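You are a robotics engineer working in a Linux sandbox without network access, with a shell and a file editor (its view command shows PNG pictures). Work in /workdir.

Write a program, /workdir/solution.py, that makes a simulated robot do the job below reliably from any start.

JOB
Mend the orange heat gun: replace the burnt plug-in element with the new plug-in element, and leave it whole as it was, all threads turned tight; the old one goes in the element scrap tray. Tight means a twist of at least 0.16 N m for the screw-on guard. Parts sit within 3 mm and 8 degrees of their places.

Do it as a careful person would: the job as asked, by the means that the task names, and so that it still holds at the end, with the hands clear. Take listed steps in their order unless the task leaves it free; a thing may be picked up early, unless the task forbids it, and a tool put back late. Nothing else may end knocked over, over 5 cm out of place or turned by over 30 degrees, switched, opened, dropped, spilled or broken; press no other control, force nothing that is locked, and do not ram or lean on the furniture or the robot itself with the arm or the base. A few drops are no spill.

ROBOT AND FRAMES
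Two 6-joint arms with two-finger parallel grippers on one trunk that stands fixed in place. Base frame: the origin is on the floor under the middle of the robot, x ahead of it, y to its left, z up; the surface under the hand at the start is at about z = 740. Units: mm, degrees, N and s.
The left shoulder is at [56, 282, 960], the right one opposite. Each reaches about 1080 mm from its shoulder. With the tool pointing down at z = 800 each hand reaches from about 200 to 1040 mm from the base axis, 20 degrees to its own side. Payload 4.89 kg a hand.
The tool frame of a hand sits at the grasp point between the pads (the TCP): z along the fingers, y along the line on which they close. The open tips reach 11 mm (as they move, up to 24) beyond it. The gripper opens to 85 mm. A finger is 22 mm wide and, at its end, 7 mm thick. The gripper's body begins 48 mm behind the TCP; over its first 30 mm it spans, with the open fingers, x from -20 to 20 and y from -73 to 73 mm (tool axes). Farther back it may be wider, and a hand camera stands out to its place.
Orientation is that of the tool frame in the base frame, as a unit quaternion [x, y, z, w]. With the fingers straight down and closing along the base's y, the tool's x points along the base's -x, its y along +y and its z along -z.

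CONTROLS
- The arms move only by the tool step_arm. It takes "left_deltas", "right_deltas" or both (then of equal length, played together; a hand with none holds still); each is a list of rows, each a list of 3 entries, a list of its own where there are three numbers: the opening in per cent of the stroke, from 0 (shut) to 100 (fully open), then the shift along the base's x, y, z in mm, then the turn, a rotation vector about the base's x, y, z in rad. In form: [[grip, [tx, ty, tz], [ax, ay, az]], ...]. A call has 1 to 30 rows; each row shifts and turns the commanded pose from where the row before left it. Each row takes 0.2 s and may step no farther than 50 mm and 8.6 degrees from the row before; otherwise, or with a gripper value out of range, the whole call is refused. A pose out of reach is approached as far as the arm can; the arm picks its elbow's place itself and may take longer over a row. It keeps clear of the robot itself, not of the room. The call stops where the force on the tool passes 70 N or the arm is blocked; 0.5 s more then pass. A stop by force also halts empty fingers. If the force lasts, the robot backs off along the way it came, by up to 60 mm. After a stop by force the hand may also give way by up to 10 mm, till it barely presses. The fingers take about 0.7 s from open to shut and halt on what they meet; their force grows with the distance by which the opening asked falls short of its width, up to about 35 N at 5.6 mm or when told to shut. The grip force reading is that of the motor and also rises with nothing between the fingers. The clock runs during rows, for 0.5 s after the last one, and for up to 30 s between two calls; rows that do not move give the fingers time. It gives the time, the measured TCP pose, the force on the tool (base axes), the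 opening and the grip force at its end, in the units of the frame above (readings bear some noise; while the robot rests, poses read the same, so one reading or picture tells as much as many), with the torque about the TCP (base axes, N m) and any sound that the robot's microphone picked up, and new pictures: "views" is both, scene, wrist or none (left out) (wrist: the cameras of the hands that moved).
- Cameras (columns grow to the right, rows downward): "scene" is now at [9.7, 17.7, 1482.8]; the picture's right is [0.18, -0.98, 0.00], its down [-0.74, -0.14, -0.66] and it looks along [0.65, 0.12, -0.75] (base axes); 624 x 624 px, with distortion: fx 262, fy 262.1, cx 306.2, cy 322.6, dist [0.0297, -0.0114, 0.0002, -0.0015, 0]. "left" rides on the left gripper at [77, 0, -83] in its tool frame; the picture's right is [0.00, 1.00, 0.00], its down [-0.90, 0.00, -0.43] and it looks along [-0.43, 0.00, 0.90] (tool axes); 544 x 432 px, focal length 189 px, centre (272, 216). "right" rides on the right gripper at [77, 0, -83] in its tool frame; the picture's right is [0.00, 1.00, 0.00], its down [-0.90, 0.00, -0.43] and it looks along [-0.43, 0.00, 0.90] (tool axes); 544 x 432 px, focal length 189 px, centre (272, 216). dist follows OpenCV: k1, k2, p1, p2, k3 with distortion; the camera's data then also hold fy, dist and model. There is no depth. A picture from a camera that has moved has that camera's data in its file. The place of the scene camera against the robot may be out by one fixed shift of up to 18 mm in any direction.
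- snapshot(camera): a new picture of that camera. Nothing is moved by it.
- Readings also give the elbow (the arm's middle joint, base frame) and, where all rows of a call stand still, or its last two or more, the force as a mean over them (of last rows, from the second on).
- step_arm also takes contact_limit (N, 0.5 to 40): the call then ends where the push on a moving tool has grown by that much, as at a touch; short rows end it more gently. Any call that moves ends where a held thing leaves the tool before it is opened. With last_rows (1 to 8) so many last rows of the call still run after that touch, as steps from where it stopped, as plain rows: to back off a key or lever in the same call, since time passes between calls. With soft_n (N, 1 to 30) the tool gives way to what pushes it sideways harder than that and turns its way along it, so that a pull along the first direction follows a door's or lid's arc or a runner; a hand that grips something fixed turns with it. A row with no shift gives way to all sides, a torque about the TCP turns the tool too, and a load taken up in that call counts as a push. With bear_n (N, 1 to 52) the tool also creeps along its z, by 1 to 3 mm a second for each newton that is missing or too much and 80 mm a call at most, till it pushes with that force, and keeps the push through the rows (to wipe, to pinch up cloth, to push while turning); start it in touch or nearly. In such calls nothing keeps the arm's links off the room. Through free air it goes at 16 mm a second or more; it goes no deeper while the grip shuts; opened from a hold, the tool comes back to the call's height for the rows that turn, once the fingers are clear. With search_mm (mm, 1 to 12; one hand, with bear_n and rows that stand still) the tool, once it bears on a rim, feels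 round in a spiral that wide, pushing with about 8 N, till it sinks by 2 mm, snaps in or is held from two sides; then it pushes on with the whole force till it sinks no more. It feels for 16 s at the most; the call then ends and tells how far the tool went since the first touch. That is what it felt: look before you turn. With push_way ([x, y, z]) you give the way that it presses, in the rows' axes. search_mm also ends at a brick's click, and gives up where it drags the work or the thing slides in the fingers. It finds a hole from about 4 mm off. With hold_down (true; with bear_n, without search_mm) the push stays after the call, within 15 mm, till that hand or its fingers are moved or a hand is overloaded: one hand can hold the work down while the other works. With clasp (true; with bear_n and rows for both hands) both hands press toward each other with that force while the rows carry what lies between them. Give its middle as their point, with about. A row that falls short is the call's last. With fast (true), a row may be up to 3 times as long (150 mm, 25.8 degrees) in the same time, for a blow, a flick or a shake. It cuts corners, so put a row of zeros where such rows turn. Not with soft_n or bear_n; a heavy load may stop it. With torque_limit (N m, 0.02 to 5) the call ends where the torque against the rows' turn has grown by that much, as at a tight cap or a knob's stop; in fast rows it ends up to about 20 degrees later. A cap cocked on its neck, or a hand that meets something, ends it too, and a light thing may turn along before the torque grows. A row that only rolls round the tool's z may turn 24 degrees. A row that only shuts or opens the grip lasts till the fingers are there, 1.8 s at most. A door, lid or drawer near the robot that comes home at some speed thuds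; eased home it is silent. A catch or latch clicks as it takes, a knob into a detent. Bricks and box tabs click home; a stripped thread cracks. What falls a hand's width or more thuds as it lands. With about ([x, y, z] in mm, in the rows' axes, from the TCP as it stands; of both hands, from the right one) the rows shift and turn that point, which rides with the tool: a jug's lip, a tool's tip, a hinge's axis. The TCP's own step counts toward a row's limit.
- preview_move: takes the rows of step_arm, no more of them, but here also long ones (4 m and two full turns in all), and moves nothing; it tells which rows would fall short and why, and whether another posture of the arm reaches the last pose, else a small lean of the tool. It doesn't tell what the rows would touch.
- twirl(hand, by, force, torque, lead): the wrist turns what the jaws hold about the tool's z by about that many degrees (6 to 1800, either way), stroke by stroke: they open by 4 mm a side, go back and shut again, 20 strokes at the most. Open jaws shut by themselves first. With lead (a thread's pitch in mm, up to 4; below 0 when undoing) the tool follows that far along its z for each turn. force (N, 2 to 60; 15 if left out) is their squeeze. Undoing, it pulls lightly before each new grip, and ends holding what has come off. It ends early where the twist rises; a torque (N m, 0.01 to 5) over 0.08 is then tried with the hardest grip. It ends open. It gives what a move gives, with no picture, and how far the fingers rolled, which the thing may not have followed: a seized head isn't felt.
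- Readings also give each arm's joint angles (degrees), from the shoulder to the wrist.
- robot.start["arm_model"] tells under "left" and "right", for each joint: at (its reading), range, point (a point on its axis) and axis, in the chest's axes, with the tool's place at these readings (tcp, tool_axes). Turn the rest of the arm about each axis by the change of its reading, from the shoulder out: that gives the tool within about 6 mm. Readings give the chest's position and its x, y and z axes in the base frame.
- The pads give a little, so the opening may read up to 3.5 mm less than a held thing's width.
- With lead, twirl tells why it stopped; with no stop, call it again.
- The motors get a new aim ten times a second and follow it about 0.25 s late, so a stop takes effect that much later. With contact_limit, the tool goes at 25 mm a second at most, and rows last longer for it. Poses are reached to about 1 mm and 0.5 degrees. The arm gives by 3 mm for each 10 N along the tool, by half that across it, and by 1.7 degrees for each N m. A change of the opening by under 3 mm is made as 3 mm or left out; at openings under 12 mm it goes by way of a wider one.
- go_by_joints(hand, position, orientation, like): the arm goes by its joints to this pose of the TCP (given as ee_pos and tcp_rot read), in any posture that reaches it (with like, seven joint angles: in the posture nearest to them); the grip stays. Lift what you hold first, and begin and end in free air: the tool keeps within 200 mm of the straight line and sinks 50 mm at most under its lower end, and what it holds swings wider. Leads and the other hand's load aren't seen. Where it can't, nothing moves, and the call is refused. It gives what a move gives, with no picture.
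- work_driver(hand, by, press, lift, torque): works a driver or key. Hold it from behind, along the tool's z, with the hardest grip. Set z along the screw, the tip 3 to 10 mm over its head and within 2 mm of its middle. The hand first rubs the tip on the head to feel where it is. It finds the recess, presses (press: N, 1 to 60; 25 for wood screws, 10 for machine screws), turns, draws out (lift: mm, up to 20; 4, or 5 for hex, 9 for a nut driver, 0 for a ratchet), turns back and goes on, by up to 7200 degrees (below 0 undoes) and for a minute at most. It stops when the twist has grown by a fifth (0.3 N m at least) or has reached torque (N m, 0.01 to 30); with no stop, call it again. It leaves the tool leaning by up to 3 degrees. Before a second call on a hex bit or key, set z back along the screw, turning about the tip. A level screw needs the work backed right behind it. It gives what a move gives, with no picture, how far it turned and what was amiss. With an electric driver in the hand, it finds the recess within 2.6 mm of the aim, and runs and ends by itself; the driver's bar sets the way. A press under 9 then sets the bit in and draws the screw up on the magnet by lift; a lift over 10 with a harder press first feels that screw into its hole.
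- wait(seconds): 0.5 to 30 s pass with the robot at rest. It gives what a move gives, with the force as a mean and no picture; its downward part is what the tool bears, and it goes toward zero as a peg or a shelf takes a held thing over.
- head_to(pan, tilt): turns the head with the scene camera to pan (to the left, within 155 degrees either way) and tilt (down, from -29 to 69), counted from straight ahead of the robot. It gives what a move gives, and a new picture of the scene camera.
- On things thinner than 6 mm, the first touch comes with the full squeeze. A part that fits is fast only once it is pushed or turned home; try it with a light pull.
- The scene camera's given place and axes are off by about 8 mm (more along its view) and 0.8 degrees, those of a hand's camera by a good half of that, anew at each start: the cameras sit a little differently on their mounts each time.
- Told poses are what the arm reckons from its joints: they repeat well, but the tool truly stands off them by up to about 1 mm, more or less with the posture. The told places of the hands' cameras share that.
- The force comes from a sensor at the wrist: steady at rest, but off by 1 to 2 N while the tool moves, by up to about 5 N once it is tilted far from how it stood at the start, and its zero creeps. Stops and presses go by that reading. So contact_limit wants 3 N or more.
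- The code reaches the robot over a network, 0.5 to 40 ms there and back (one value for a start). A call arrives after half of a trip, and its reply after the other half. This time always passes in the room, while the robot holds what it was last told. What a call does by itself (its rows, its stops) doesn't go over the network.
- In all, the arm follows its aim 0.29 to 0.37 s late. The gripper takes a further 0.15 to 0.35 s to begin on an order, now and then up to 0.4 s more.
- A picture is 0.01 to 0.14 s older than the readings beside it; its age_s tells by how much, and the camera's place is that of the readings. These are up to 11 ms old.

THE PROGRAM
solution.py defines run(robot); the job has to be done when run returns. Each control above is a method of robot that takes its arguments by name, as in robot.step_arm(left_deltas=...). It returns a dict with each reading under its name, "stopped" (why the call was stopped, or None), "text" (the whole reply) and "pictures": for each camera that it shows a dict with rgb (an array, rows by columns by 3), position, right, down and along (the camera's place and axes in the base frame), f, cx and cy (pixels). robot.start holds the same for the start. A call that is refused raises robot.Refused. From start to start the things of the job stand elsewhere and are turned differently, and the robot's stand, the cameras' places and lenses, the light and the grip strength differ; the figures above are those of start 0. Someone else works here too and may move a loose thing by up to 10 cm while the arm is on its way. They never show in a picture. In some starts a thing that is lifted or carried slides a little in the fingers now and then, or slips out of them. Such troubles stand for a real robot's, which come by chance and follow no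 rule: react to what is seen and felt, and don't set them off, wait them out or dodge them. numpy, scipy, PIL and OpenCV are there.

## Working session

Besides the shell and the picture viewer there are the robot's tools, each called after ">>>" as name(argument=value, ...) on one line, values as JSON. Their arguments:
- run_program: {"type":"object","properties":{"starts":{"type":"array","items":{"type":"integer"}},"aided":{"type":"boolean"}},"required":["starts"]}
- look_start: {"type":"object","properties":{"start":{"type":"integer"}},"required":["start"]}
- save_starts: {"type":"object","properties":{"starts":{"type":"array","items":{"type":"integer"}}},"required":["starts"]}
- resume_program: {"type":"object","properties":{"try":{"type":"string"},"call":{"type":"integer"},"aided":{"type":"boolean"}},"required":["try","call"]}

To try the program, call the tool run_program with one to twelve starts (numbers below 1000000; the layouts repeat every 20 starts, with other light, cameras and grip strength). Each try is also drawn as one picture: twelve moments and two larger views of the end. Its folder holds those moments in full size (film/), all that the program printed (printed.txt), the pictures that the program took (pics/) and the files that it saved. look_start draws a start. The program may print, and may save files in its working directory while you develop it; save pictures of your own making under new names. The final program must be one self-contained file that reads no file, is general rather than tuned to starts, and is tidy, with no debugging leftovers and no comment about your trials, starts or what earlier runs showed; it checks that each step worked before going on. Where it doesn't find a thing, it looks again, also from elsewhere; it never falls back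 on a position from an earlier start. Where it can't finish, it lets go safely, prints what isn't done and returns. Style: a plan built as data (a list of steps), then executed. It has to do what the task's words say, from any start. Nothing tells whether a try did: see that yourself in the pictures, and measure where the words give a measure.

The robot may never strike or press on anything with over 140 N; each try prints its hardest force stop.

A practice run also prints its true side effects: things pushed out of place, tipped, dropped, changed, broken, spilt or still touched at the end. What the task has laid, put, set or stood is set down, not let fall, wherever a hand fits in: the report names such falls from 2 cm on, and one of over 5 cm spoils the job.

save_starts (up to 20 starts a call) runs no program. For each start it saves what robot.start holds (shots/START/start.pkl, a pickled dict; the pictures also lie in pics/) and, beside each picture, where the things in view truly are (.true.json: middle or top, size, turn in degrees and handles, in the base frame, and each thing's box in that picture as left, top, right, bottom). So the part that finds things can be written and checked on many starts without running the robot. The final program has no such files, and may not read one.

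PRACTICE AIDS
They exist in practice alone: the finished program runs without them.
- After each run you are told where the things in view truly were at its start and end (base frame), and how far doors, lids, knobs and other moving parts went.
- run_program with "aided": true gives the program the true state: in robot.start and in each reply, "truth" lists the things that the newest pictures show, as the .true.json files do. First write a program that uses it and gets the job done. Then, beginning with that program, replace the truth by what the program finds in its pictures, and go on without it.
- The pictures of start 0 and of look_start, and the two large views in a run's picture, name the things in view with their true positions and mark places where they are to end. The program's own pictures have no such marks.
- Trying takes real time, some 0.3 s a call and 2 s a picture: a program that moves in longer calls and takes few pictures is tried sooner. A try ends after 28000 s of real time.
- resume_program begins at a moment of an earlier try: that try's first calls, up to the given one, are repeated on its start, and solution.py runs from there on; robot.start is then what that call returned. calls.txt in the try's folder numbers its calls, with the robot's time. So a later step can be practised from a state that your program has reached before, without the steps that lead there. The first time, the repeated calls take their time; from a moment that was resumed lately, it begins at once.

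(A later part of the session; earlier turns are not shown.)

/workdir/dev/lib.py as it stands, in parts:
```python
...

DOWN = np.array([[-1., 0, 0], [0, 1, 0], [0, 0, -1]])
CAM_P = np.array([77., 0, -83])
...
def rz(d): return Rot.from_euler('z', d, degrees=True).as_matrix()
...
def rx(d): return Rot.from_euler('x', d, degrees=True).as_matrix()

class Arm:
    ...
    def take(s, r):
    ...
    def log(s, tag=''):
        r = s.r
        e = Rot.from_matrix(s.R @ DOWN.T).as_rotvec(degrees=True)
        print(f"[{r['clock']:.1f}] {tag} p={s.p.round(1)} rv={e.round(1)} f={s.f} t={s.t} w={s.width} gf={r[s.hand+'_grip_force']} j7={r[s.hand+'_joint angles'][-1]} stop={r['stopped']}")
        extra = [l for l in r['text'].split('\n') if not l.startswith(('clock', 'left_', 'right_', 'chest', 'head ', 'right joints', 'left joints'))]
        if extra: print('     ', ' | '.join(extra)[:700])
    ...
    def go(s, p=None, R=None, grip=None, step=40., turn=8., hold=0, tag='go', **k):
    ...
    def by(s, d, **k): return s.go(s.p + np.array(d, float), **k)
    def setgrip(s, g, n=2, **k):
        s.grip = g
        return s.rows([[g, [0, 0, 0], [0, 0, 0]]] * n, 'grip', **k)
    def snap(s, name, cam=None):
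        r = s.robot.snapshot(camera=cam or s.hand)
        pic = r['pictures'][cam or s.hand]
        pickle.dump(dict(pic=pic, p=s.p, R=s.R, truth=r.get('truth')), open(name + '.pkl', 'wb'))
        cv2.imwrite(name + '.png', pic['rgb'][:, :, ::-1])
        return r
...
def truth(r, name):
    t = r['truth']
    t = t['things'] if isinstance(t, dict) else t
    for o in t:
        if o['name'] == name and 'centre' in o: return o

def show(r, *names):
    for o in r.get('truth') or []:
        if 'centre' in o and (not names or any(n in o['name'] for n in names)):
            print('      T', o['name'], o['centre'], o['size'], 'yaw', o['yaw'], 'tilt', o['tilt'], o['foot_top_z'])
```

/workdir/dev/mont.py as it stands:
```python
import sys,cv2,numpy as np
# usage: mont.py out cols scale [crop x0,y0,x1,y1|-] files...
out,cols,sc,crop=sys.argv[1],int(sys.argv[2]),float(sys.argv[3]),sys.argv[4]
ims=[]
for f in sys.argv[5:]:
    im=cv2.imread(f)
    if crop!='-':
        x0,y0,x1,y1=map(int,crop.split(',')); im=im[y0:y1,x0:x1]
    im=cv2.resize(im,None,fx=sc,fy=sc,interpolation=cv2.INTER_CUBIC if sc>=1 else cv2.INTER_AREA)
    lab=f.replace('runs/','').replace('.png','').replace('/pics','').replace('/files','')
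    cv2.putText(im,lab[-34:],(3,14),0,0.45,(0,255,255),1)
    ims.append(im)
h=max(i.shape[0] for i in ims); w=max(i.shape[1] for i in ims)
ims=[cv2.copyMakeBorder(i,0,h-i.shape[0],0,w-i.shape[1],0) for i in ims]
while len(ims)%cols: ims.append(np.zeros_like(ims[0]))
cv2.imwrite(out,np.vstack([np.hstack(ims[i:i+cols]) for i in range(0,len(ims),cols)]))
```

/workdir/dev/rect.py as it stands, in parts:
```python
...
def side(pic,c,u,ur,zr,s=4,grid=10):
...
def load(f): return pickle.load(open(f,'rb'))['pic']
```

>>> run_program(starts=[0], aided=true)

```text
start 0: the program ran to its end; ended at 12 s after 11 calls; force stops 0; side effects: none; picture: runs/004_start0/film.png
truly, at the start (base frame, mm): flanged outlet tube middle [600.0, 120.0, 931.0], turned -90.0 degrees; new plug-in element middle [680.0, -50.0, 788.0], turned -90.0 degrees; screw-on guard middle [600.0, 120.0, 899.0], turned -90.0 degrees; wide nozzle middle [600.0, 120.0, 991.0], turned -90.0 degrees; element scrap tray top [518.0, -163.0, 744.0], turned -95.0 degrees; element scrap tray middle [518.0, -163.0, 757.0], turned -95.0 degrees
truly, at the end (base frame, mm): flanged outlet tube middle [600.0, 120.0, 931.0], turned -90.0 degrees; new plug-in element middle [680.0, -50.0, 788.0], turned -90.0 degrees; screw-on guard middle [600.0, 120.0, 899.0], turned -90.0 degrees; wide nozzle middle [600.0, 120.0, 991.0], turned -90.0 degrees; element scrap tray top [518.0, -163.0, 744.0], turned -95.0 degrees; stripped gun body middle [600.0, 185.0, 815.0], turned -90.0 degrees; hot end leaflet middle [788.0, 509.0, 873.0], turned -83.0 degrees
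[1.7] go p=[ 450.  -300.  1200.1] rv=[ 0.2 -0.1 -0.1] f=[ 0.5  0.1 -0.1] t=[-0.01  0.08 -0.01] w=85.0 gf=0.0 j7=-2.1 stop=None
[3.1] go p=[ 449.3  179.6 1149.7] rv=[ 0.1  0.  -0.2] f=[0.2 0.5 0.3] t=[-0.08  0.03  0.02] w=85.0 gf=0.0 j7=14.6 stop=None
[5.4] go p=[483.4 181.2 888.4] rv=[ -0.4 -41.1   0.4] f=[0.4 0.5 1.9] t=[-0.06  0.23 -0.03] w=85.0 gf=0.0 j7=15.6 stop=None
[6.7] go p=[523.3 119.3 904.7] rv=[  0.4 -49.5   0. ] f=[0.6 1.  1.8] t=[-0.14  0.29 -0.11] w=85.0 gf=0.1 j7=19.2 stop=None
[8.2] go p=[523.2 120.4 985.8] rv=[ -0.4 -49.7  -0.2] f=[0.6 0.7 1.3] t=[-0.08  0.23 -0.08] w=85.0 gf=0.1 j7=18.7 stop=None
[10.3] go p=[ 448.5  180.1 1150.4] rv=[-0.1 -0.3  0.1] f=[0.2 0.  0.1] t=[0.   0.03 0.01] w=85.0 gf=0.0 j7=14.7 stop=None
[12.3] go p=[ 661.   230.1 1048.9] rv=[0.1 0.3 0.1] f=[ 0.2 -0.1 -0.5] t=[0.   0.   0.03] w=85.0 gf=0.0 j7=5.4 stop=None
```

```bash
cd /workdir; python3 - <<'EOF'
import sys; sys.path.insert(0,'dev')
from rect import *
d='runs/004_start0/'
a=side(load(d+'side0.pkl'),(600,120),(0,1,0),(-60,190),(730,940),s=4)
b=side(load(d+'side2.pkl'),(600,120),(0,1,0),(-50,50),(850,1025),s=4.8)
h=min(a.shape[0],b.shape[0])
cv2.imwrite('pics/a.png',np.hstack([a[:h],b[:h]]))
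EOF
```

```text
(no output)
```

View /workdir/pics/a.png

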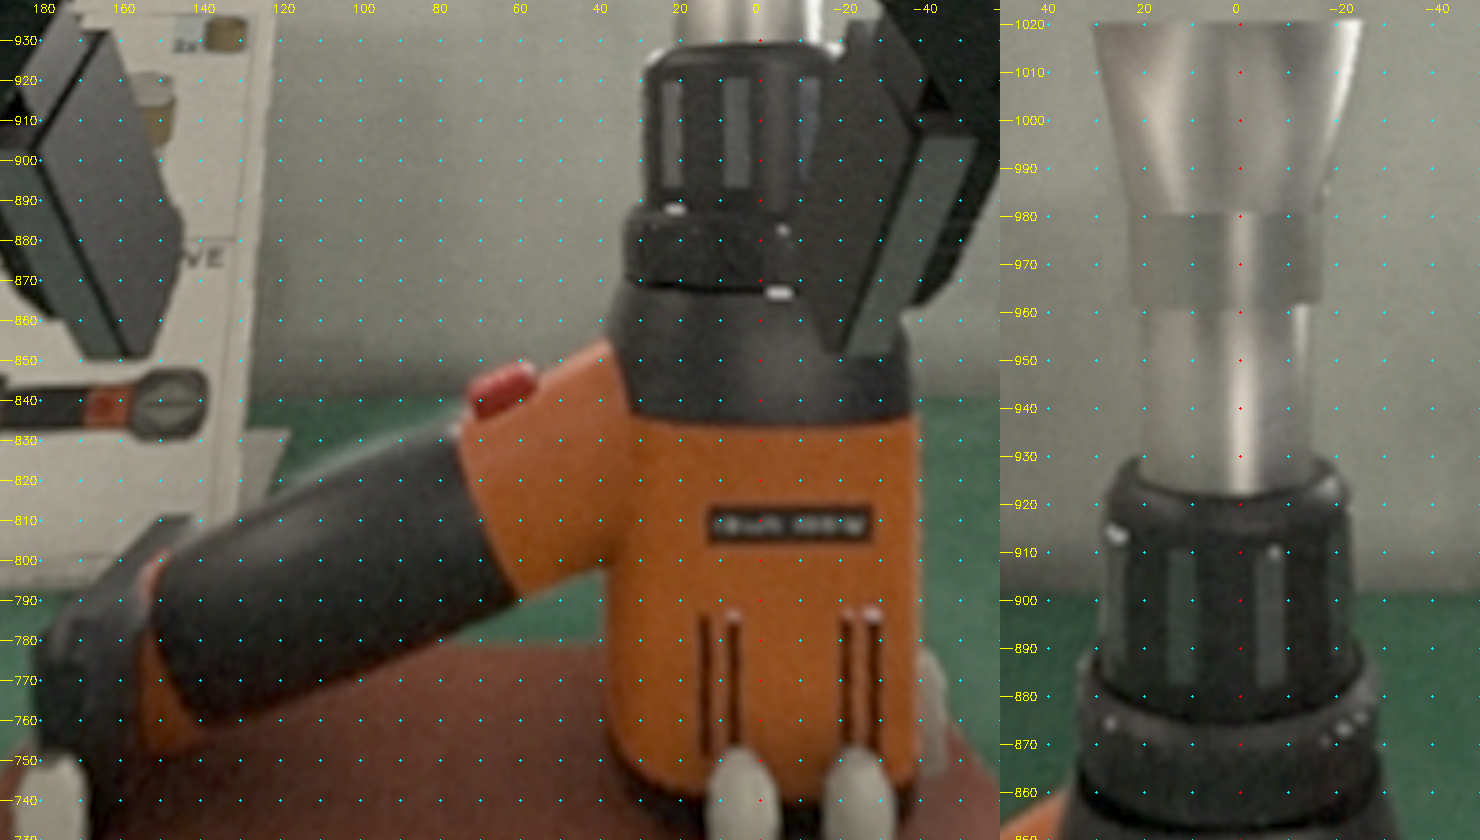

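```bash
cd /workdir; cat > dev/e4.py <<'EOF'
def run(robot):
    L, A = Arm(robot, 'left'), Arm(robot, 'right')
    g = np.array(truth(robot.start, 'screw-on guard')['centre'])
    gx, gy = g[:2]
    RL = rx(-30) @ rz(-90) @ DOWN
    H = np.array([gx, gy + 70, 815.])
    L.go([gx - 30, gy + 200, 1100], RL, grip=85)
    L.go(H - 90 * RL[:, 2], RL, hold=1); L.snap('l0')
    L.go(H, RL, contact_limit=8); L.snap('l1')
    L.setgrip(0, 3); show(L.snap('l2'))
    L.by([0, 0, -4], hold=2); L.snap('s0', 'scene')
    R = rz(90) @ DOWN
    A.go([gx, gy, 1080], R, hold=1); A.snap('pre')
    A.go([gx, gy, 986], R, hold=1); A.snap('at')
    A.setgrip(0, 3); A.snap('held')
    for i in range(10):
        r = A.by([0, 0, 3], hold=2); L.take(r); L.log('   L')
        show(A.snap('p%d' % i), 'nozzle', 'body')
    A.snap('s1', 'scene')
EOF
cat dev/lib.py dev/e4.py > solution.py
```

```text
(no output)
```

>>> run_program(starts=[0], aided=true)

```text
start 0: the program ran to its end; ended at 33 s after 36 calls; force stops 0; side effects: rg body is still touched; rg nozzle is still touched; picture: runs/005_start0/film.png
truly, at the start (base frame, mm): flanged outlet tube middle [600.0, 120.0, 931.0], turned -90.0 degrees; new plug-in element middle [680.0, -50.0, 788.0], turned -90.0 degrees; screw-on guard middle [600.0, 120.0, 899.0], turned -90.0 degrees; wide nozzle middle [600.0, 120.0, 991.0], turned -90.0 degrees; element scrap tray top [518.0, -163.0, 744.0], turned -95.0 degrees; element scrap tray middle [518.0, -163.0, 757.0], turned -95.0 degrees
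truly, at the end (base frame, mm): flanged outlet tube middle [600.0, 119.0, 931.0], turned -90.0 degrees; new plug-in element middle [680.0, -50.0, 788.0], turned -90.0 degrees; screw-on guard middle [601.0, 120.0, 899.0], turned -90.0 degrees; wide nozzle middle [600.0, 119.0, 1020.0], turned -90.0 degrees; burnt plug-in element middle [601.0, 120.0, 917.0], turned -90.0 degrees; element scrap tray top [518.0, -163.0, 744.0], turned -95.0 degrees; stripped gun body middle [601.0, 185.0, 815.0], turned -90.0 degrees; hot end leaflet middle [788.0, 509.0, 873.0], turned -83.0 degrees; element scrap tray middle [518.0, -163.0, 757.0], turned -95.0 degrees
 j7=-93.0 stop=None
      T wide nozzle [600.0, 119.0, 1005.0] [56.0, 41.0, 58.0] yaw -90.0 tilt 0 [976.0, 1034.0]
      T stripped gun body [601.0, 185.0, 815.0] [202.0, 72.0, 134.0] yaw -90.0 tilt 0 [748.0, 882.0]
[27.9] go p=[ 599.6  119.6 1004.2] rv=[-0.1 -0.3 90. ] f=[ 0.6  0.2 -0.7] t=[-0.04  0.09 -0.02] w=40.9 gf=34.2 j7=-55.1 stop=None
[27.9]    L p=[600.6 190.1 815.1] rv=[-24.1 -23.5 -87.3] f=[-2.   0.  10.7] t=[-0.01 -0.05  0.2 ] w=48.6 gf=34.3 j7=-93.0 stop=None
      T wide nozzle [600.0, 119.0, 1008.0] [56.0, 41.0, 58.0] yaw -90.0 tilt 0 [979.0, 1037.0]
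      T stripped gun body [601.0, 185.0, 815.0] [202.0, 72.0, 134.0] yaw -90.0 tilt 0 [748.0, 882.0]
[29.2] go p=[ 600.   119.7 1007.5] rv=[-0.1 -0.3 90. ] f=[-0.3  0.6 -0.9] t=[-0.1  -0.04 -0.02] w=40.9 gf=35.0 j7=-55.1 stop=None
[29.2]    L p=[600.6 190.1 815.1] rv=[-24.1 -23.5 -87.3] f=[-2.   0.1 10.4] t=[-0.06 -0.09  0.13] w=48.6 gf=34.4 j7=-93.0 stop=None
      T wide nozzle [600.0, 119.0, 1012.0] [56.0, 41.0, 58.0] yaw -90.0 tilt 0 [983.0, 1041.0]
      T stripped gun body [601.0, 185.0, 815.0] [202.0, 72.0, 134.0] yaw -90.0 tilt 0 [748.0, 882.0]
[30.5] go p=[ 600.1  119.6 1010.5] rv=[-0.1 -0.3 90. ] f=[ 0.   0.5 -0.8] t=[-0.08  0.   -0.01] w=40.9 gf=35.0 j7=-55.1 stop=None
[30.5]    L p=[600.6 190.1 815.1] rv=[-24.1 -23.5 -87.3] f=[-1.4 -0.7  9.6] t=[ 0.   -0.11  0.28] w=48.6 gf=34.5 j7=-93.1 stop=None
      T wide nozzle [600.0, 119.0, 1015.0] [56.0, 41.0, 58.0] yaw -90.0 tilt 0 [986.0, 1044.0]
      T stripped gun body [601.0, 185.0, 815.0] [202.0, 72.0, 134.0] yaw -90.0 tilt 0 [748.0, 882.0]
[31.8] go p=[ 599.8  119.7 1013.6] rv=[-0.1 -0.3 90. ] f=[ 0.4  0.4 -0.4] t=[-0.05  0.05 -0.02] w=40.9 gf=35.1 j7=-55.1 stop=None
[31.8]    L p=[600.6 190.1 815.1] rv=[-24.1 -23.5 -87.3] f=[-2.2  0.4 11.7] t=[0.01 0.06 0.06] w=48.6 gf=35.0 j7=-93.1 stop=None
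      T wide nozzle [600.0, 119.0, 1018.0] [56.0, 41.0, 58.0] yaw -90.0 tilt 0 [989.0, 1047.0]
      T stripped gun body [601.0, 185.0, 815.0] [202.0, 72.0, 134.0] yaw -90.0 tilt 0 [748.0, 882.0]
[33.1] go p=[ 600.   119.9 1016.5] rv=[-0.1 -0.3 90. ] f=[-0.3  0.7 -0.3] t=[-0.1  -0.05  0.  ] w=40.9 gf=34.9 j7=-55.1 stop=None
[33.1]    L p=[600.6 190.1 815.1] rv=[-24.1 -23.5 -87.3] f=[-1.9  0.  11.1] t=[0.01 0.06 0.17] w=48.6 gf=35.2 j7=-93.1 stop=None
      T wide nozzle [600.0, 119.0, 1020.0] [56.0, 41.0, 58.0] yaw -90.0 tilt 0 [991.0, 1050.0]
      T stripped gun body [601.0, 185.0, 815.0] [202.0, 72.0, 134.0] yaw -90.0 tilt 0 [748.0, 882.0]
```

```bash
cd /workdir; d=$(ls -d runs/* | tail -1); cut -c1-200 $d/printed.txt
```

```text
[3.2] go p=[ 570.1  319.4 1099.5] rv=[-23.3 -23.5 -87.8] f=[-0.6 -0.2  1.2] t=[ 0.08 -0.09  0.08] w=72.4 gf=0.0 j7=-110.0 stop=None
[5.3] go p=[599.7 235.  893.1] rv=[-23.4 -23.4 -87.8] f=[-0.3 -0.3  1.4] t=[ 0.11 -0.03  0.06] w=72.4 gf=0.0 j7=-98.6 stop=None
[9.6] go p=[600.2 190.2 815.2] rv=[-23.9 -23.1 -87.6] f=[-0.4  0.2  1.3] t=[ 0.06 -0.04  0.07] w=72.4 gf=0.1 j7=-93.1 stop=None
[11.6] grip p=[600.1 190.1 815.4] rv=[-24.  -23.1 -87.6] f=[-0.5 -0.2  1.9] t=[0.13 0.   0.  ] w=48.6 gf=34.3 j7=-93.0 stop=None
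      T flanged outlet tube [600.0, 120.0, 931.0] [48.0, 48.0, 98.0] yaw -90.0 tilt 0 [882.0, 980.0]
      T new plug-in element [680.0, -50.0, 788.0] [31.0, 31.0, 90.0] yaw -90.0 tilt 0 [743.0, 833.0]
      T screw-on guard [600.0, 120.0, 899.0] [62.0, 62.0, 55.0] yaw -90.0 tilt 0 [872.0, 927.0]
      T wide nozzle [600.0, 120.0, 991.0] [56.0, 41.0, 58.0] yaw -90.0 tilt 0 [962.0, 1020.0]
      T stripped gun body [600.0, 185.0, 815.0] [202.0, 72.0, 134.0] yaw -90.0 tilt 0 [748.0, 882.0]
      T hot end leaflet [788.0, 509.0, 873.0] [420.0, 193.0, 265.0] yaw -83.0 tilt 0 [740.0, 1005.0]
      T element scrap tray [518.0, -163.0, 757.0] [150.0, 120.0, 35.0] yaw -95.0 tilt 0 [740.0, 775.0]
[12.9] go p=[600.1 190.1 815.3] rv=[-24.  -23.2 -87.6] f=[-2.7 -0.2 11.3] t=[0.03 0.06 0.07] w=48.6 gf=34.3 j7=-93.1 stop=None
[16.2] go p=[ 599.3  119.9 1079.7] rv=[ 0.1  0.3 90. ] f=[ 0.3 -0.2  0.5] t=[0.03 0.03 0.  ] w=85.0 gf=0.1 j7=-55.1 stop=None
[17.7] go p=[599.8 120.  986.4] rv=[-0.1 -0.4 90. ] f=[0.6 1.  0.4] t=[-0.15  0.09  0.  ] w=85.0 gf=0.0 j7=-55.0 stop=None
[20.2] grip p=[600.1 120.  986.9] rv=[-0.3 -0.4 90. ] f=[0.8 0.7 2.7] t=[-0.1   0.02 -0.01] w=40.9 gf=34.8 j7=-55.1 stop=None
[21.5] go p=[599.8 119.6 987.3] rv=[-0.1 -0.3 90. ] f=[ 0.  -0.1 -4.6] t=[-0.07  0.06  0.  ] w=40.9 gf=34.4 j7=-55.1 stop=None
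[21.5]    L p=[600.1 190.1 815.3] rv=[-24.1 -23.5 -87.4] f=[-2.2 -0.1 11.1] t=[-0.06  0.07  0.13] w=48.6 gf=34.6 j7=-93.1 stop=None
      T wide nozzle [600.0, 119.0, 991.0] [56.0, 41.0, 58.0] yaw -90.0 tilt 0 [962.0, 1020.0]
      T stripped gun body [601.0, 185.0, 815.0] [202.0, 72.0, 134.0] yaw -90.0 tilt 0 [748.0, 882.0]
[22.8] go p=[599.9 119.9 987.6] rv=[-0.1 -0.4 90. ] f=[  1.2   1.5 -14. ] t=[-0.06  0.08  0.02] w=40.9 gf=34.4 j7=-55.1 stop=None
[22.8]    L p=[600.2 190.2 815.4] rv=[-24.3 -23.5 -87.4] f=[-2.9  0.  12. ] t=[-0.08  0.06  0.11] w=48.6 gf=35.2 j7=-93.1 stop=None
      T wide nozzle [600.0, 120.0, 992.0] [56.0, 41.0, 58.0] yaw -90.0 tilt 0 [963.0, 1021.0]
      T stripped gun body [601.0, 185.0, 815.0] [202.0, 72.0, 134.0] yaw -90.0 tilt 0 [748.0, 882.0]
[24.1] go p=[600.1 120.  990.1] rv=[-0.1 -0.4 90. ] f=[  0.9   3.3 -16.5] t=[ 0.01  0.01 -0.01] w=40.9 gf=34.9 j7=-55.1 stop=None
[24.1]    L p=[600.5 189.8 815.8] rv=[-24.3 -23.6 -87.3] f=[-3.  -0.8 12.9] t=[-0.14  0.04  0.15] w=48.6 gf=34.4 j7=-93.1 stop=None
      T wide nozzle [600.0, 120.0, 994.0] [56.0, 41.0, 58.0] yaw -90.0 tilt 0 [965.0, 1023.0]
      T stripped gun body [601.0, 184.0, 816.0] [202.0, 72.0, 134.0] yaw -90.0 tilt 0 [748.0, 883.0]
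[25.4] go p=[600.3 119.6 999.8] rv=[-0.1 -0.5 90. ] f=[-0.1  0.6  2.3] t=[-0.05  0.05  0.  ] w=40.9 gf=34.5 j7=-55.1 stop=None
      heard: pop
[25.4]    L p=[600.6 190.1 815.1] rv=[-24.2 -23.5 -87.4] f=[-1.7 -0.2 10.6] t=[0.03 0.   0.19] w=48.6 gf=33.6 j7=-93.0 stop=None
      heard: pop
      T wide nozzle [600.0, 119.0, 1004.0] [56.0, 41.0, 58.0] yaw -90.0 tilt 0 [975.0, 1033.0]
      T stripped gun body [601.0, 185.0, 815.0] [202.0, 72.0, 134.0] yaw -90.0 tilt 0 [748.0, 882.0]
[26.7] go p=[ 599.9  119.8 1001.2] rv=[-0.1 -0.3 90. ] f=[ 0.2  0.4 -0.3] t=[-0.07  0.03 -0.01] w=40.9 gf=34.4 j7=-55.1 stop=None
[26.7]    L p=[600.6 190.1 815.1] rv=[-24.2 -23.5 -87.4] f=[-1.9  0.2 11.1] t=[-0.01  0.05  0.17] w=48.6 gf=34.5 j7=-93.0 stop=None
      T wide nozzle [600.0, 119.0, 1005.0] [56.0, 41.0, 58.0] yaw -90.0 tilt 0 [976.0, 1034.0]
      T stripped gun body [601.0, 185.0, 815.0] [202.0, 72.0, 134.0] yaw -90.0 tilt 0 [748.0, 882.0]
[27.9] go p=[ 599.6  119.6 1004.2] rv=[-0.1 -0.3 90. ] f=[ 0.6  0.2 -0.7] t=[-0.04  0.09 -0.02] w=40.9 gf=34.2 j7=-55.1 stop=None
[27.9]    L p=[600.6 190.1 815.1] rv=[-24.1 -23.5 -87.3] f=[-2.   0.  10.7] t=[-0.01 -0.05  0.2 ] w=48.6 gf=34.3 j7=-93.0 stop=None
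      T wide nozzle [600.0, 119.0, 1008.0] [56.0, 41.0, 58.0] yaw -90.0 tilt 0 [979.0, 1037.0]
      T stripped gun body [601.0, 185.0, 815.0] [202.0, 72.0, 134.0] yaw -90.0 tilt 0 [748.0, 882.0]
[29.2] go p=[ 600.   119.7 1007.5] rv=[-0.1 -0.3 90. ] f=[-0.3  0.6 -0.9] t=[-0.1  -0.04 -0.02] w=40.9 gf=35.0 j7=-55.1 stop=None
[29.2]    L p=[600.6 190.1 815.1] rv=[-24.1 -23.5 -87.3] f=[-2.   0.1 10.4] t=[-0.06 -0.09  0.13] w=48.6 gf=34.4 j7=-93.0 stop=None
      T wide nozzle [600.0, 119.0, 1012.0] [56.0, 41.0, 58.0] yaw -90.0 tilt 0 [983.0, 1041.0]
      T stripped gun body [601.0, 185.0, 815.0] [202.0, 72.0, 134.0] yaw -90.0 tilt 0 [748.0, 882.0]
[30.5] go p=[ 600.1  119.6 1010.5] rv=[-0.1 -0.3 90. ] f=[ 0.   0.5 -0.8] t=[-0.08  0.   -0.01] w=40.9 gf=35.0 j7=-55.1 stop=None
[30.5]    L p=[600.6 190.1 815.1] rv=[-24.1 -23.5 -87.3] f=[-1.4 -0.7  9.6] t=[ 0.   -0.11  0.28] w=48.6 gf=34.5 j7=-93.1 stop=None
      T wide nozzle [600.0, 119.0, 1015.0] [56.0, 41.0, 58.0] yaw -90.0 tilt 0 [986.0, 1044.0]
      T stripped gun body [601.0, 185.0, 815.0] [202.0, 72.0, 134.0] yaw -90.0 tilt 0 [748.0, 882.0]
[31.8] go p=[ 599.8  119.7 1013.6] rv=[-0.1 -0.3 90. ] f=[ 0.4  0.4 -0.4] t=[-0.05  0.05 -0.02] w=40.9 gf=35.1 j7=-55.1 stop=None
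[31.8]    L p=[600.6 190.1 815.1] rv=[-24.1 -23.5 -87.3] f=[-2.2  0.4 11.7] t=[0.01 0.06 0.06] w=48.6 gf=35.0 j7=-93.1 stop=None
      T wide nozzle [600.0, 119.0, 1018.0] [56.0, 41.0, 58.0] yaw -90.0 tilt 0 [989.0, 1047.0]
      T stripped gun body [601.0, 185.0, 815.0] [202.0, 72.0, 134.0] yaw -90.0 tilt 0 [748.0, 882.0]
[33.1] go p=[ 600.   119.9 1016.5] rv=[-0.1 -0.3 90. ] f=[-0.3  0.7 -0.3] t=[-0.1  -0.05  0.  ] w=40.9 gf=34.9 j7=-55.1 stop=None
[33.1]    L p=[600.6 190.1 815.1] rv=[-24.1 -23.5 -87.3] f=[-1.9  0.  11.1] t=[0.01 0.06 0.17] w=48.6 gf=35.2 j7=-93.1 stop=None
      T wide nozzle [600.0, 119.0, 1020.0] [56.0, 41.0, 58.0] yaw -90.0 tilt 0 [991.0, 1050.0]
      T stripped gun body [601.0, 185.0, 815.0] [202.0, 72.0, 134.0] yaw -90.0 tilt 0 [748.0, 882.0]
```

```bash
cd /workdir; ls runs dev; d=runs/005_start0; tail -3 $d/calls.txt; python3 dev/mont.py pics/b.png 3 1 - $d/{l0,l2,s1}.png
```

```text
dev:
e1.py
e2.py
e3.py
e4.py
lib.py
mont.py
rect.py

runs:
002_start19
003_start0
004_start0
005_start0
34 33.1 s step_arm
35 33.1 s snapshot
36 33.1 s snapshot
```

View /workdir/pics/b.png

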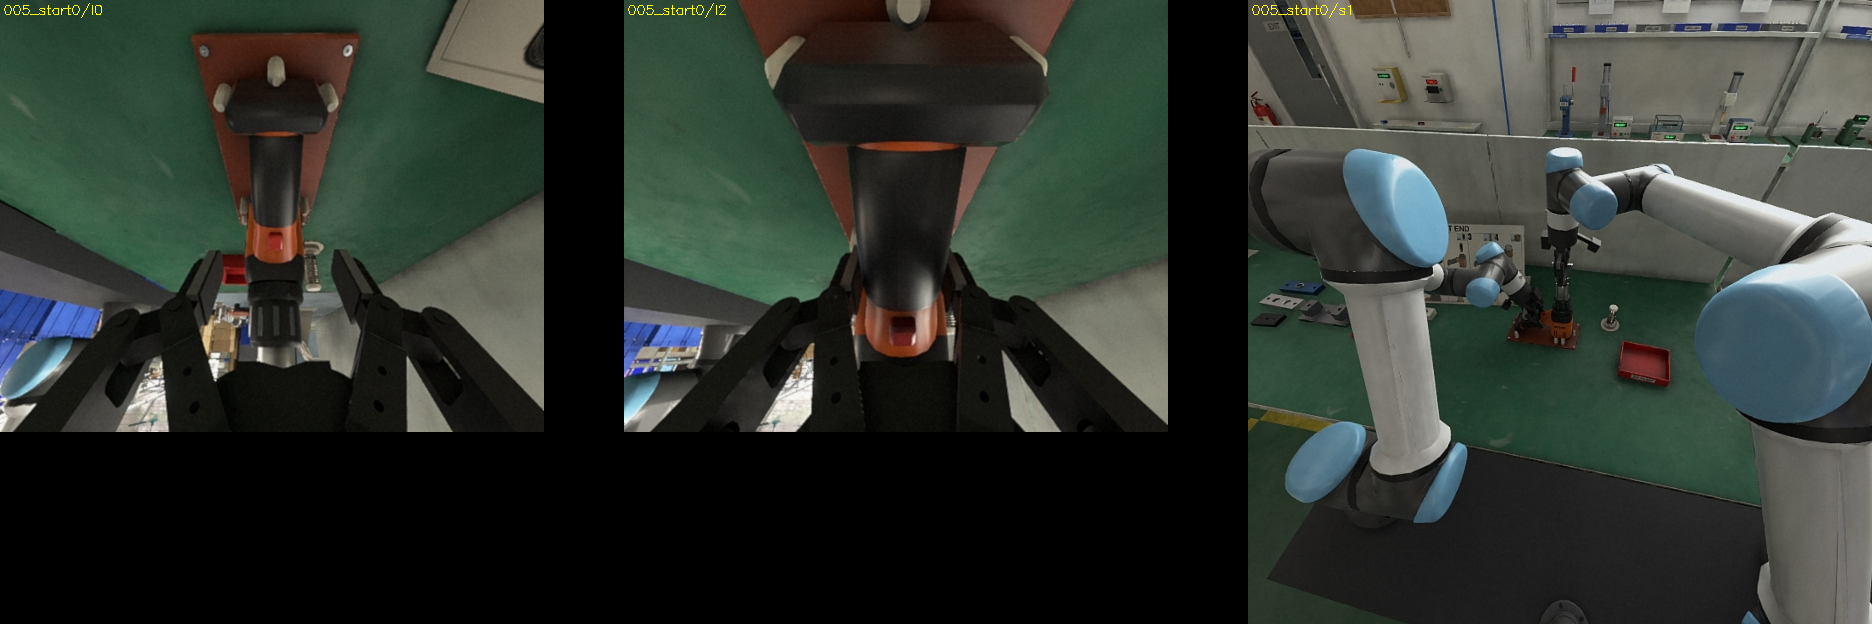

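```bash
cd /workdir; python3 - <<'EOF'
s=open('dev/lib.py').read()
s=s.replace("DOWN = np.array","""_LOG = open('log.txt', 'a')
import builtins
def print(*a, **k):
    builtins.print(*a, **k, file=_LOG, flush=True)
DOWN = np.array""",1)
s=s.replace("""gf={r[s.hand+'_grip_force']} j7={r[s.hand+'_joint angles'][-1]} stop={r['stopped']}")""","""gf={r[s.hand+'_grip_force']} j7={r[s.hand+'_joint angles'][-1]}")""")
open('dev/lib.py','w').write(s)
EOF
cat > dev/e5.py <<'EOF'
def run(robot):
    L, A = Arm(robot, 'left'), Arm(robot, 'right')
    A.grip = 0
    gx, gy = 600, 120
    R = rz(90) @ DOWN
    A.go([gx, gy, 1050], R)
    A.go([450, 60, 1050], R)
    A.go([450, 60, 780], R, hold=1)
    A.by([0, 0, -30], contact_limit=4)
    A.setgrip(100, 2)
    A.by([0, 0, 80]); show(A.snap('parked'), 'nozzle')
    A.go([450, 60, 1050], DOWN)
    A.go([gx, gy, 1030], DOWN, hold=1); show(A.snap('top1'))
    A.go([gx + 60, gy, 1020], DOWN, hold=1); A.snap('top2')
    A.go([gx, gy, 1020], R, hold=1)
    A.go([gx, gy, 936], R, contact_limit=5); A.snap('at')
    A.setgrip(0, 2); A.snap('held')
    r = A.take(robot.twirl(hand='right', by=-360, force=30, lead=-2)); A.log('twirl'); print(r['text'])
    show(A.snap('t1'), 'guard', 'body', 'tube')
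EOF
cat dev/lib.py dev/e5.py > solution.py
```

```text
(no output)
```

>>> resume_program(try="005_start0", call=34, aided=true)

```text
start 0: the program ran to its end; ended at 95 s after 19 calls; force stops 0; side effects: rg body is still touched; picture: runs/006_start0/film.png
truly, at the start (base frame, mm): flanged outlet tube middle [600.0, 120.0, 931.0], turned -90.0 degrees; new plug-in element middle [680.0, -50.0, 788.0], turned -90.0 degrees; screw-on guard middle [600.0, 120.0, 899.0], turned -90.0 degrees; wide nozzle middle [600.0, 120.0, 991.0], turned -90.0 degrees; element scrap tray top [518.0, -163.0, 744.0], turned -95.0 degrees; element scrap tray middle [518.0, -163.0, 757.0], turned -95.0 degrees
truly, at the end (base frame, mm): flanged outlet tube middle [600.0, 119.0, 931.0], turned -90.0 degrees; new plug-in element middle [680.0, -50.0, 788.0], turned -90.0 degrees; screw-on guard middle [601.0, 120.0, 901.0], turned -90.0 degrees; wide nozzle middle [451.0, 60.0, 769.0], turned -90.0 degrees; element scrap tray top [518.0, -163.0, 744.0], turned -95.0 degrees; stripped gun body middle [601.0, 185.0, 815.0], turned -90.0 degrees; element scrap tray middle [518.0, -163.0, 757.0], turned -95.0 degrees; hot end leaflet middle [788.0, 509.0, 873.0], turned -83.0 degrees
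```

```bash
cd /workdir; d=$(ls -d runs/* | tail -1); echo $d; cut -c1-400 $d/log.txt;  python3 dev/mont.py pics/b.png 3 1.8 122,60,422,380 $d/{parked,top1,top2,at,held,t1}.png
```

```text
runs/006_start0
[33.9] go p=[ 599.8  119.5 1049.5] rv=[ 0.1  0.1 90. ] f=[ 0.9  0.3 -0.3] t=[-0.03  0.13 -0.01] w=40.9 gf=34.9 j7=-55.1
[35.6] go p=[ 449.6   59.7 1049.9] rv=[ 0.1  0.1 90. ] f=[-0.1  0.3 -0.2] t=[-0.04  0.01  0.  ] w=40.9 gf=34.5 j7=-51.6
[37.9] go p=[450.7  60.2 780. ] rv=[-0.3 -0.3 90. ] f=[ 0.6 -0.5  0.4] t=[0.07 0.08 0.01] w=40.9 gf=33.8 j7=-51.6
[39.5] go p=[450.6  60.1 764.6] rv=[-0.1 -0.1 90. ] f=[1.4 0.2 0.6] t=[-0.01  0.17  0.  ] w=40.9 gf=35.4 j7=-51.5
      stopped in row 1 (right hand): the force on the tool changed by as much as was asked; the commanded pose now lies on the row's line, as far along as the tool got
[41.5] grip p=[451.3  60.2 764.5] rv=[-0.1 -0.1 90. ] f=[ 0.8 -0.1  0. ] t=[0.03 0.14 0.  ] w=85.0 gf=0.0 j7=-51.6
[42.6] go p=[451.1  60.2 845.2] rv=[-0.1 -0.3 90. ] f=[-0.1  0.3 -0.1] t=[-0.03 -0.01 -0.01] w=85.0 gf=0.0 j7=-51.6
      T wide nozzle [451.0, 60.0, 769.0] [56.0, 41.0, 58.0] yaw -90.0 tilt 0 [740.0, 798.0]
[45.7] go p=[ 449.2   59.8 1049.3] rv=[0.1 0.1 0. ] f=[ 0.1 -0.2 -0.2] t=[ 0.02  0.02 -0.02] w=85.0 gf=0.1 j7=38.4
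[47.7] go p=[ 600.3  120.2 1030. ] rv=[-0.1 -0.1  0.1] f=[ 0.  -0.1 -0.2] t=[0.01 0.   0.  ] w=85.0 gf=0.1 j7=34.9
      T flanged outlet tube [600.0, 119.0, 931.0] [48.0, 48.0, 98.0] yaw -90.0 tilt 0 [882.0, 980.0]
      T new plug-in element [680.0, -50.0, 788.0] [31.0, 31.0, 90.0] yaw -90.0 tilt 0 [743.0, 833.0]
      T screw-on guard [601.0, 120.0, 899.0] [62.0, 62.0, 55.0] yaw -90.0 tilt 0 [872.0, 927.0]
      T wide nozzle [451.0, 60.0, 769.0] [56.0, 41.0, 58.0] yaw -90.0 tilt 0 [740.0, 798.0]
      T burnt plug-in element [601.0, 120.0, 917.0] [31.0, 31.0, 90.0] yaw -90.0 tilt 0 [872.0, 962.0]
      T stripped gun body [601.0, 185.0, 815.0] [202.0, 72.0, 134.0] yaw -90.0 tilt 0 [748.0, 882.0]
      T hot end leaflet [788.0, 509.0, 873.0] [420.0, 193.0, 265.0] yaw -83.0 tilt 0 [740.0, 1005.0]
      T element scrap tray [518.0, -163.0, 757.0] [150.0, 120.0, 35.0] yaw -95.0 tilt 0 [740.0, 775.0]
[49.0] go p=[ 660.5  120.2 1020.3] rv=[ 0.  -0.1  0.1] f=[-0.1 -0.1 -0.3] t=[ 0.02 -0.01  0.01] w=85.0 gf=0.0 j7=32.4
[52.2] go p=[ 600.8  120.3 1019.8] rv=[-0.4  0.1 89.9] f=[ 0.8 -0.1  0.2] t=[0.01 0.12 0.  ] w=85.0 gf=0.1 j7=-54.9
[56.3] go p=[599.6 120.  936.7] rv=[ 0.1 -0.3 89.8] f=[0.1 0.1 0.3] t=[-0.01  0.01  0.01] w=85.0 gf=0.1 j7=-54.9
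[58.6] grip p=[599.9 120.  937.4] rv=[-0.1 -0.4 89.7] f=[3.  0.8 0.7] t=[ 0.02  0.01 -0.03] w=52.1 gf=33.8 j7=-54.8
[95.0] twirl p=[601.2 120.2 939.3] rv=[ 0.6  0.1 90.2] f=[0.  0.4 0.7] t=[-0.04 -0.01 -0.02] w=64.8 gf=0.0 j7=-55.4
      fingers rolled: -360.0 | strokes: 4
clock: 95.0
left_ee_pos: [600.4, 190.0, 815.0]
left_tcp_rot: [0.68, 0.685, -0.188, 0.183]
left_wrist_force: [-0.4, -0.2, 1.0]
left_mean force: [-0.66, -0.47, 0.89]
left_torque: [0.07, -0.07, 0.05]
left_width: 48.6
left_grip_force: 34.1
left_joint angles: [-2.8, 27.4, 0.0, 114.8, 140.3, 59.6, -93.0]
left_elbow: [255.9, 422.9, 1337.0]
right_ee_pos: [601.2, 120.2, 939.3]
right_tcp_rot: [0.708, -0.706, -0.005, 0.001]
right_wrist_force: [0.0, 0.4, 0.7]
right_mean force: [0.12, 0.31, 0.53]
right_torque: [-0.04, -0.01, -0.02]
right_width: 64.8
right_grip_force: 0.0
right_joint angles: [34.7, 40.3, 0.0, 64.8, 104.9, 89.5, -55.4]
right_elbow: [282.0, -257.9, 1283.8]
chest position: [-0.1, 0.1, 959.9]
chest axes: [[1.0, 0.0, 0.0], [0.0, 1.0, 0.0], [0.0, 0.0, 1.0]]
head pan, tilt: [10.5, 48.5]
fingers rolled: -360.0
strokes: 4
      T flanged outlet tube [600.0, 119.0, 931.0] [48.0, 48.0, 98.0] yaw -90.0 tilt 0 [882.0, 980.0]
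      T screw-on guard [601.0, 120.0, 901.0] [62.0, 62.0, 55.0] yaw -90.0 tilt 0 [874.0, 929.0]
      T stripped gun body [601.0, 185.0, 815.0] [202.0, 72.0, 134.0] yaw -90.0 tilt 0 [748.0, 882.0]
```

View /workdir/pics/b.png

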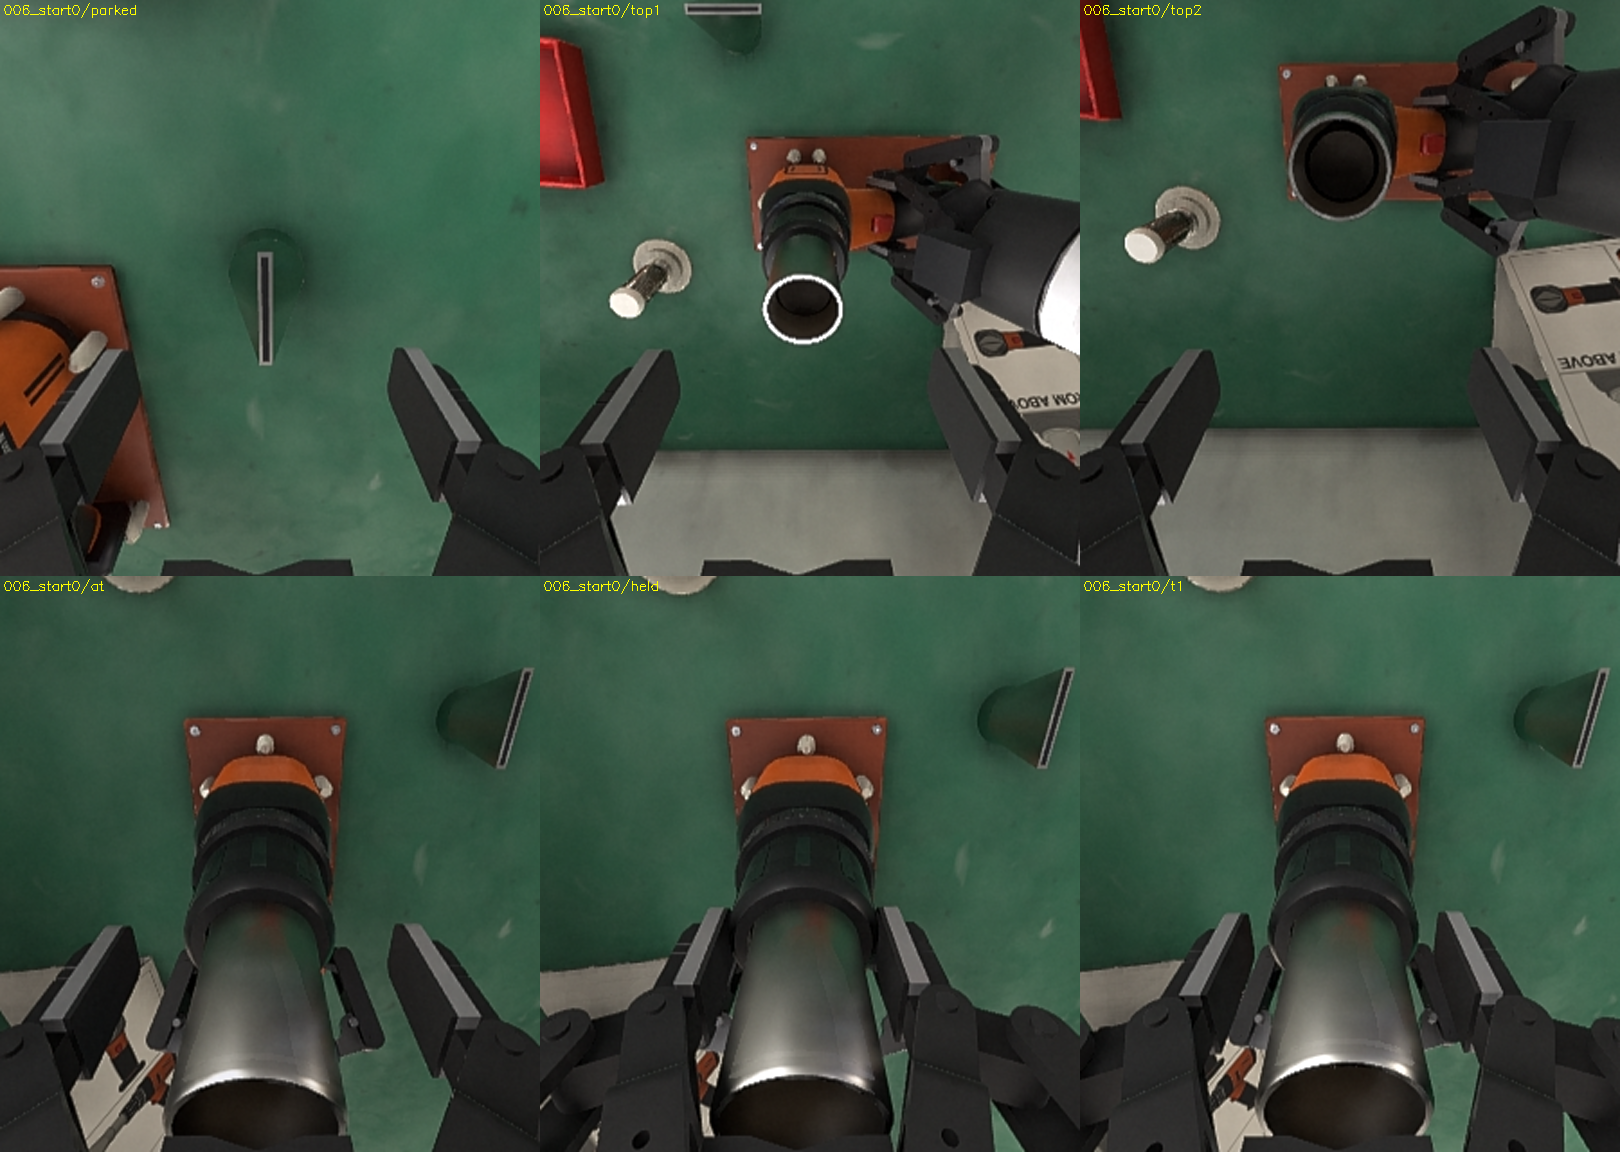

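```bash
cd /workdir; cat > dev/e6.py <<'EOF'
def run(robot):
    L, A = Arm(robot, 'left'), Arm(robot, 'right')
    gx, gy = 600, 120
    R = rz(90) @ DOWN
    for i in range(6):
        r = A.take(robot.twirl(hand='right', by=-360, force=30, lead=-2)); A.log('twirl')
        show(A.snap('t%d' % i), 'guard', 'body', 'tube')
        if A.width < 56: break
    A.setgrip(0, 2)
    for i in range(3):
        A.by([0, 0, 8], contact_limit=6); show(A.snap('u%d' % i), 'guard', 'tube', 'sleeve')
    A.go([gx, gy, 1065], R, contact_limit=6); show(A.snap('up'))
    A.go([450, 140, 1065], R); A.snap('sc', 'scene'); show(A.snap('away'))
EOF
cat dev/lib.py dev/e6.py > solution.py; tail -2 runs/006_start0/calls.txt
```

```text
52 95.0 s twirl
53 95.0 s snapshot
```

>>> resume_program(try="006_start0", call=52, aided=true)

```text
start 0: the program ran to its end; ended at 179 s after 16 calls; force stops 0; side effects: rg body is still touched; rg guard is still touched; picture: runs/007_start0/film.png
truly, at the start (base frame, mm): flanged outlet tube middle [600.0, 120.0, 931.0], turned -90.0 degrees; new plug-in element middle [680.0, -50.0, 788.0], turned -90.0 degrees; screw-on guard middle [600.0, 120.0, 899.0], turned -90.0 degrees; wide nozzle middle [600.0, 120.0, 991.0], turned -90.0 degrees; element scrap tray top [518.0, -163.0, 744.0], turned -95.0 degrees; element scrap tray middle [518.0, -163.0, 757.0], turned -95.0 degrees
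truly, at the end (base frame, mm): flanged outlet tube middle [600.0, 119.0, 931.0], turned -90.0 degrees; mica sleeve middle [601.0, 120.0, 902.0], turned -90.0 degrees; new plug-in element middle [680.0, -50.0, 788.0], turned -90.0 degrees; screw-on guard middle [450.0, 139.0, 1026.0], turned -85.0 degrees; wide nozzle middle [451.0, 60.0, 769.0], turned -90.0 degrees; burnt plug-in element middle [601.0, 120.0, 917.0], turned -90.0 degrees; element scrap tray top [518.0, -163.0, 744.0], turned -95.0 degrees; stripped gun body middle [601.0, 185.0, 815.0], turned -90.0 degrees; hot end leaflet middle [788.0, 509.0, 873.0], turned -83.0 degrees; element scrap tray middle [518.0, -163.0, 757.0], turned -95.0 degrees
```

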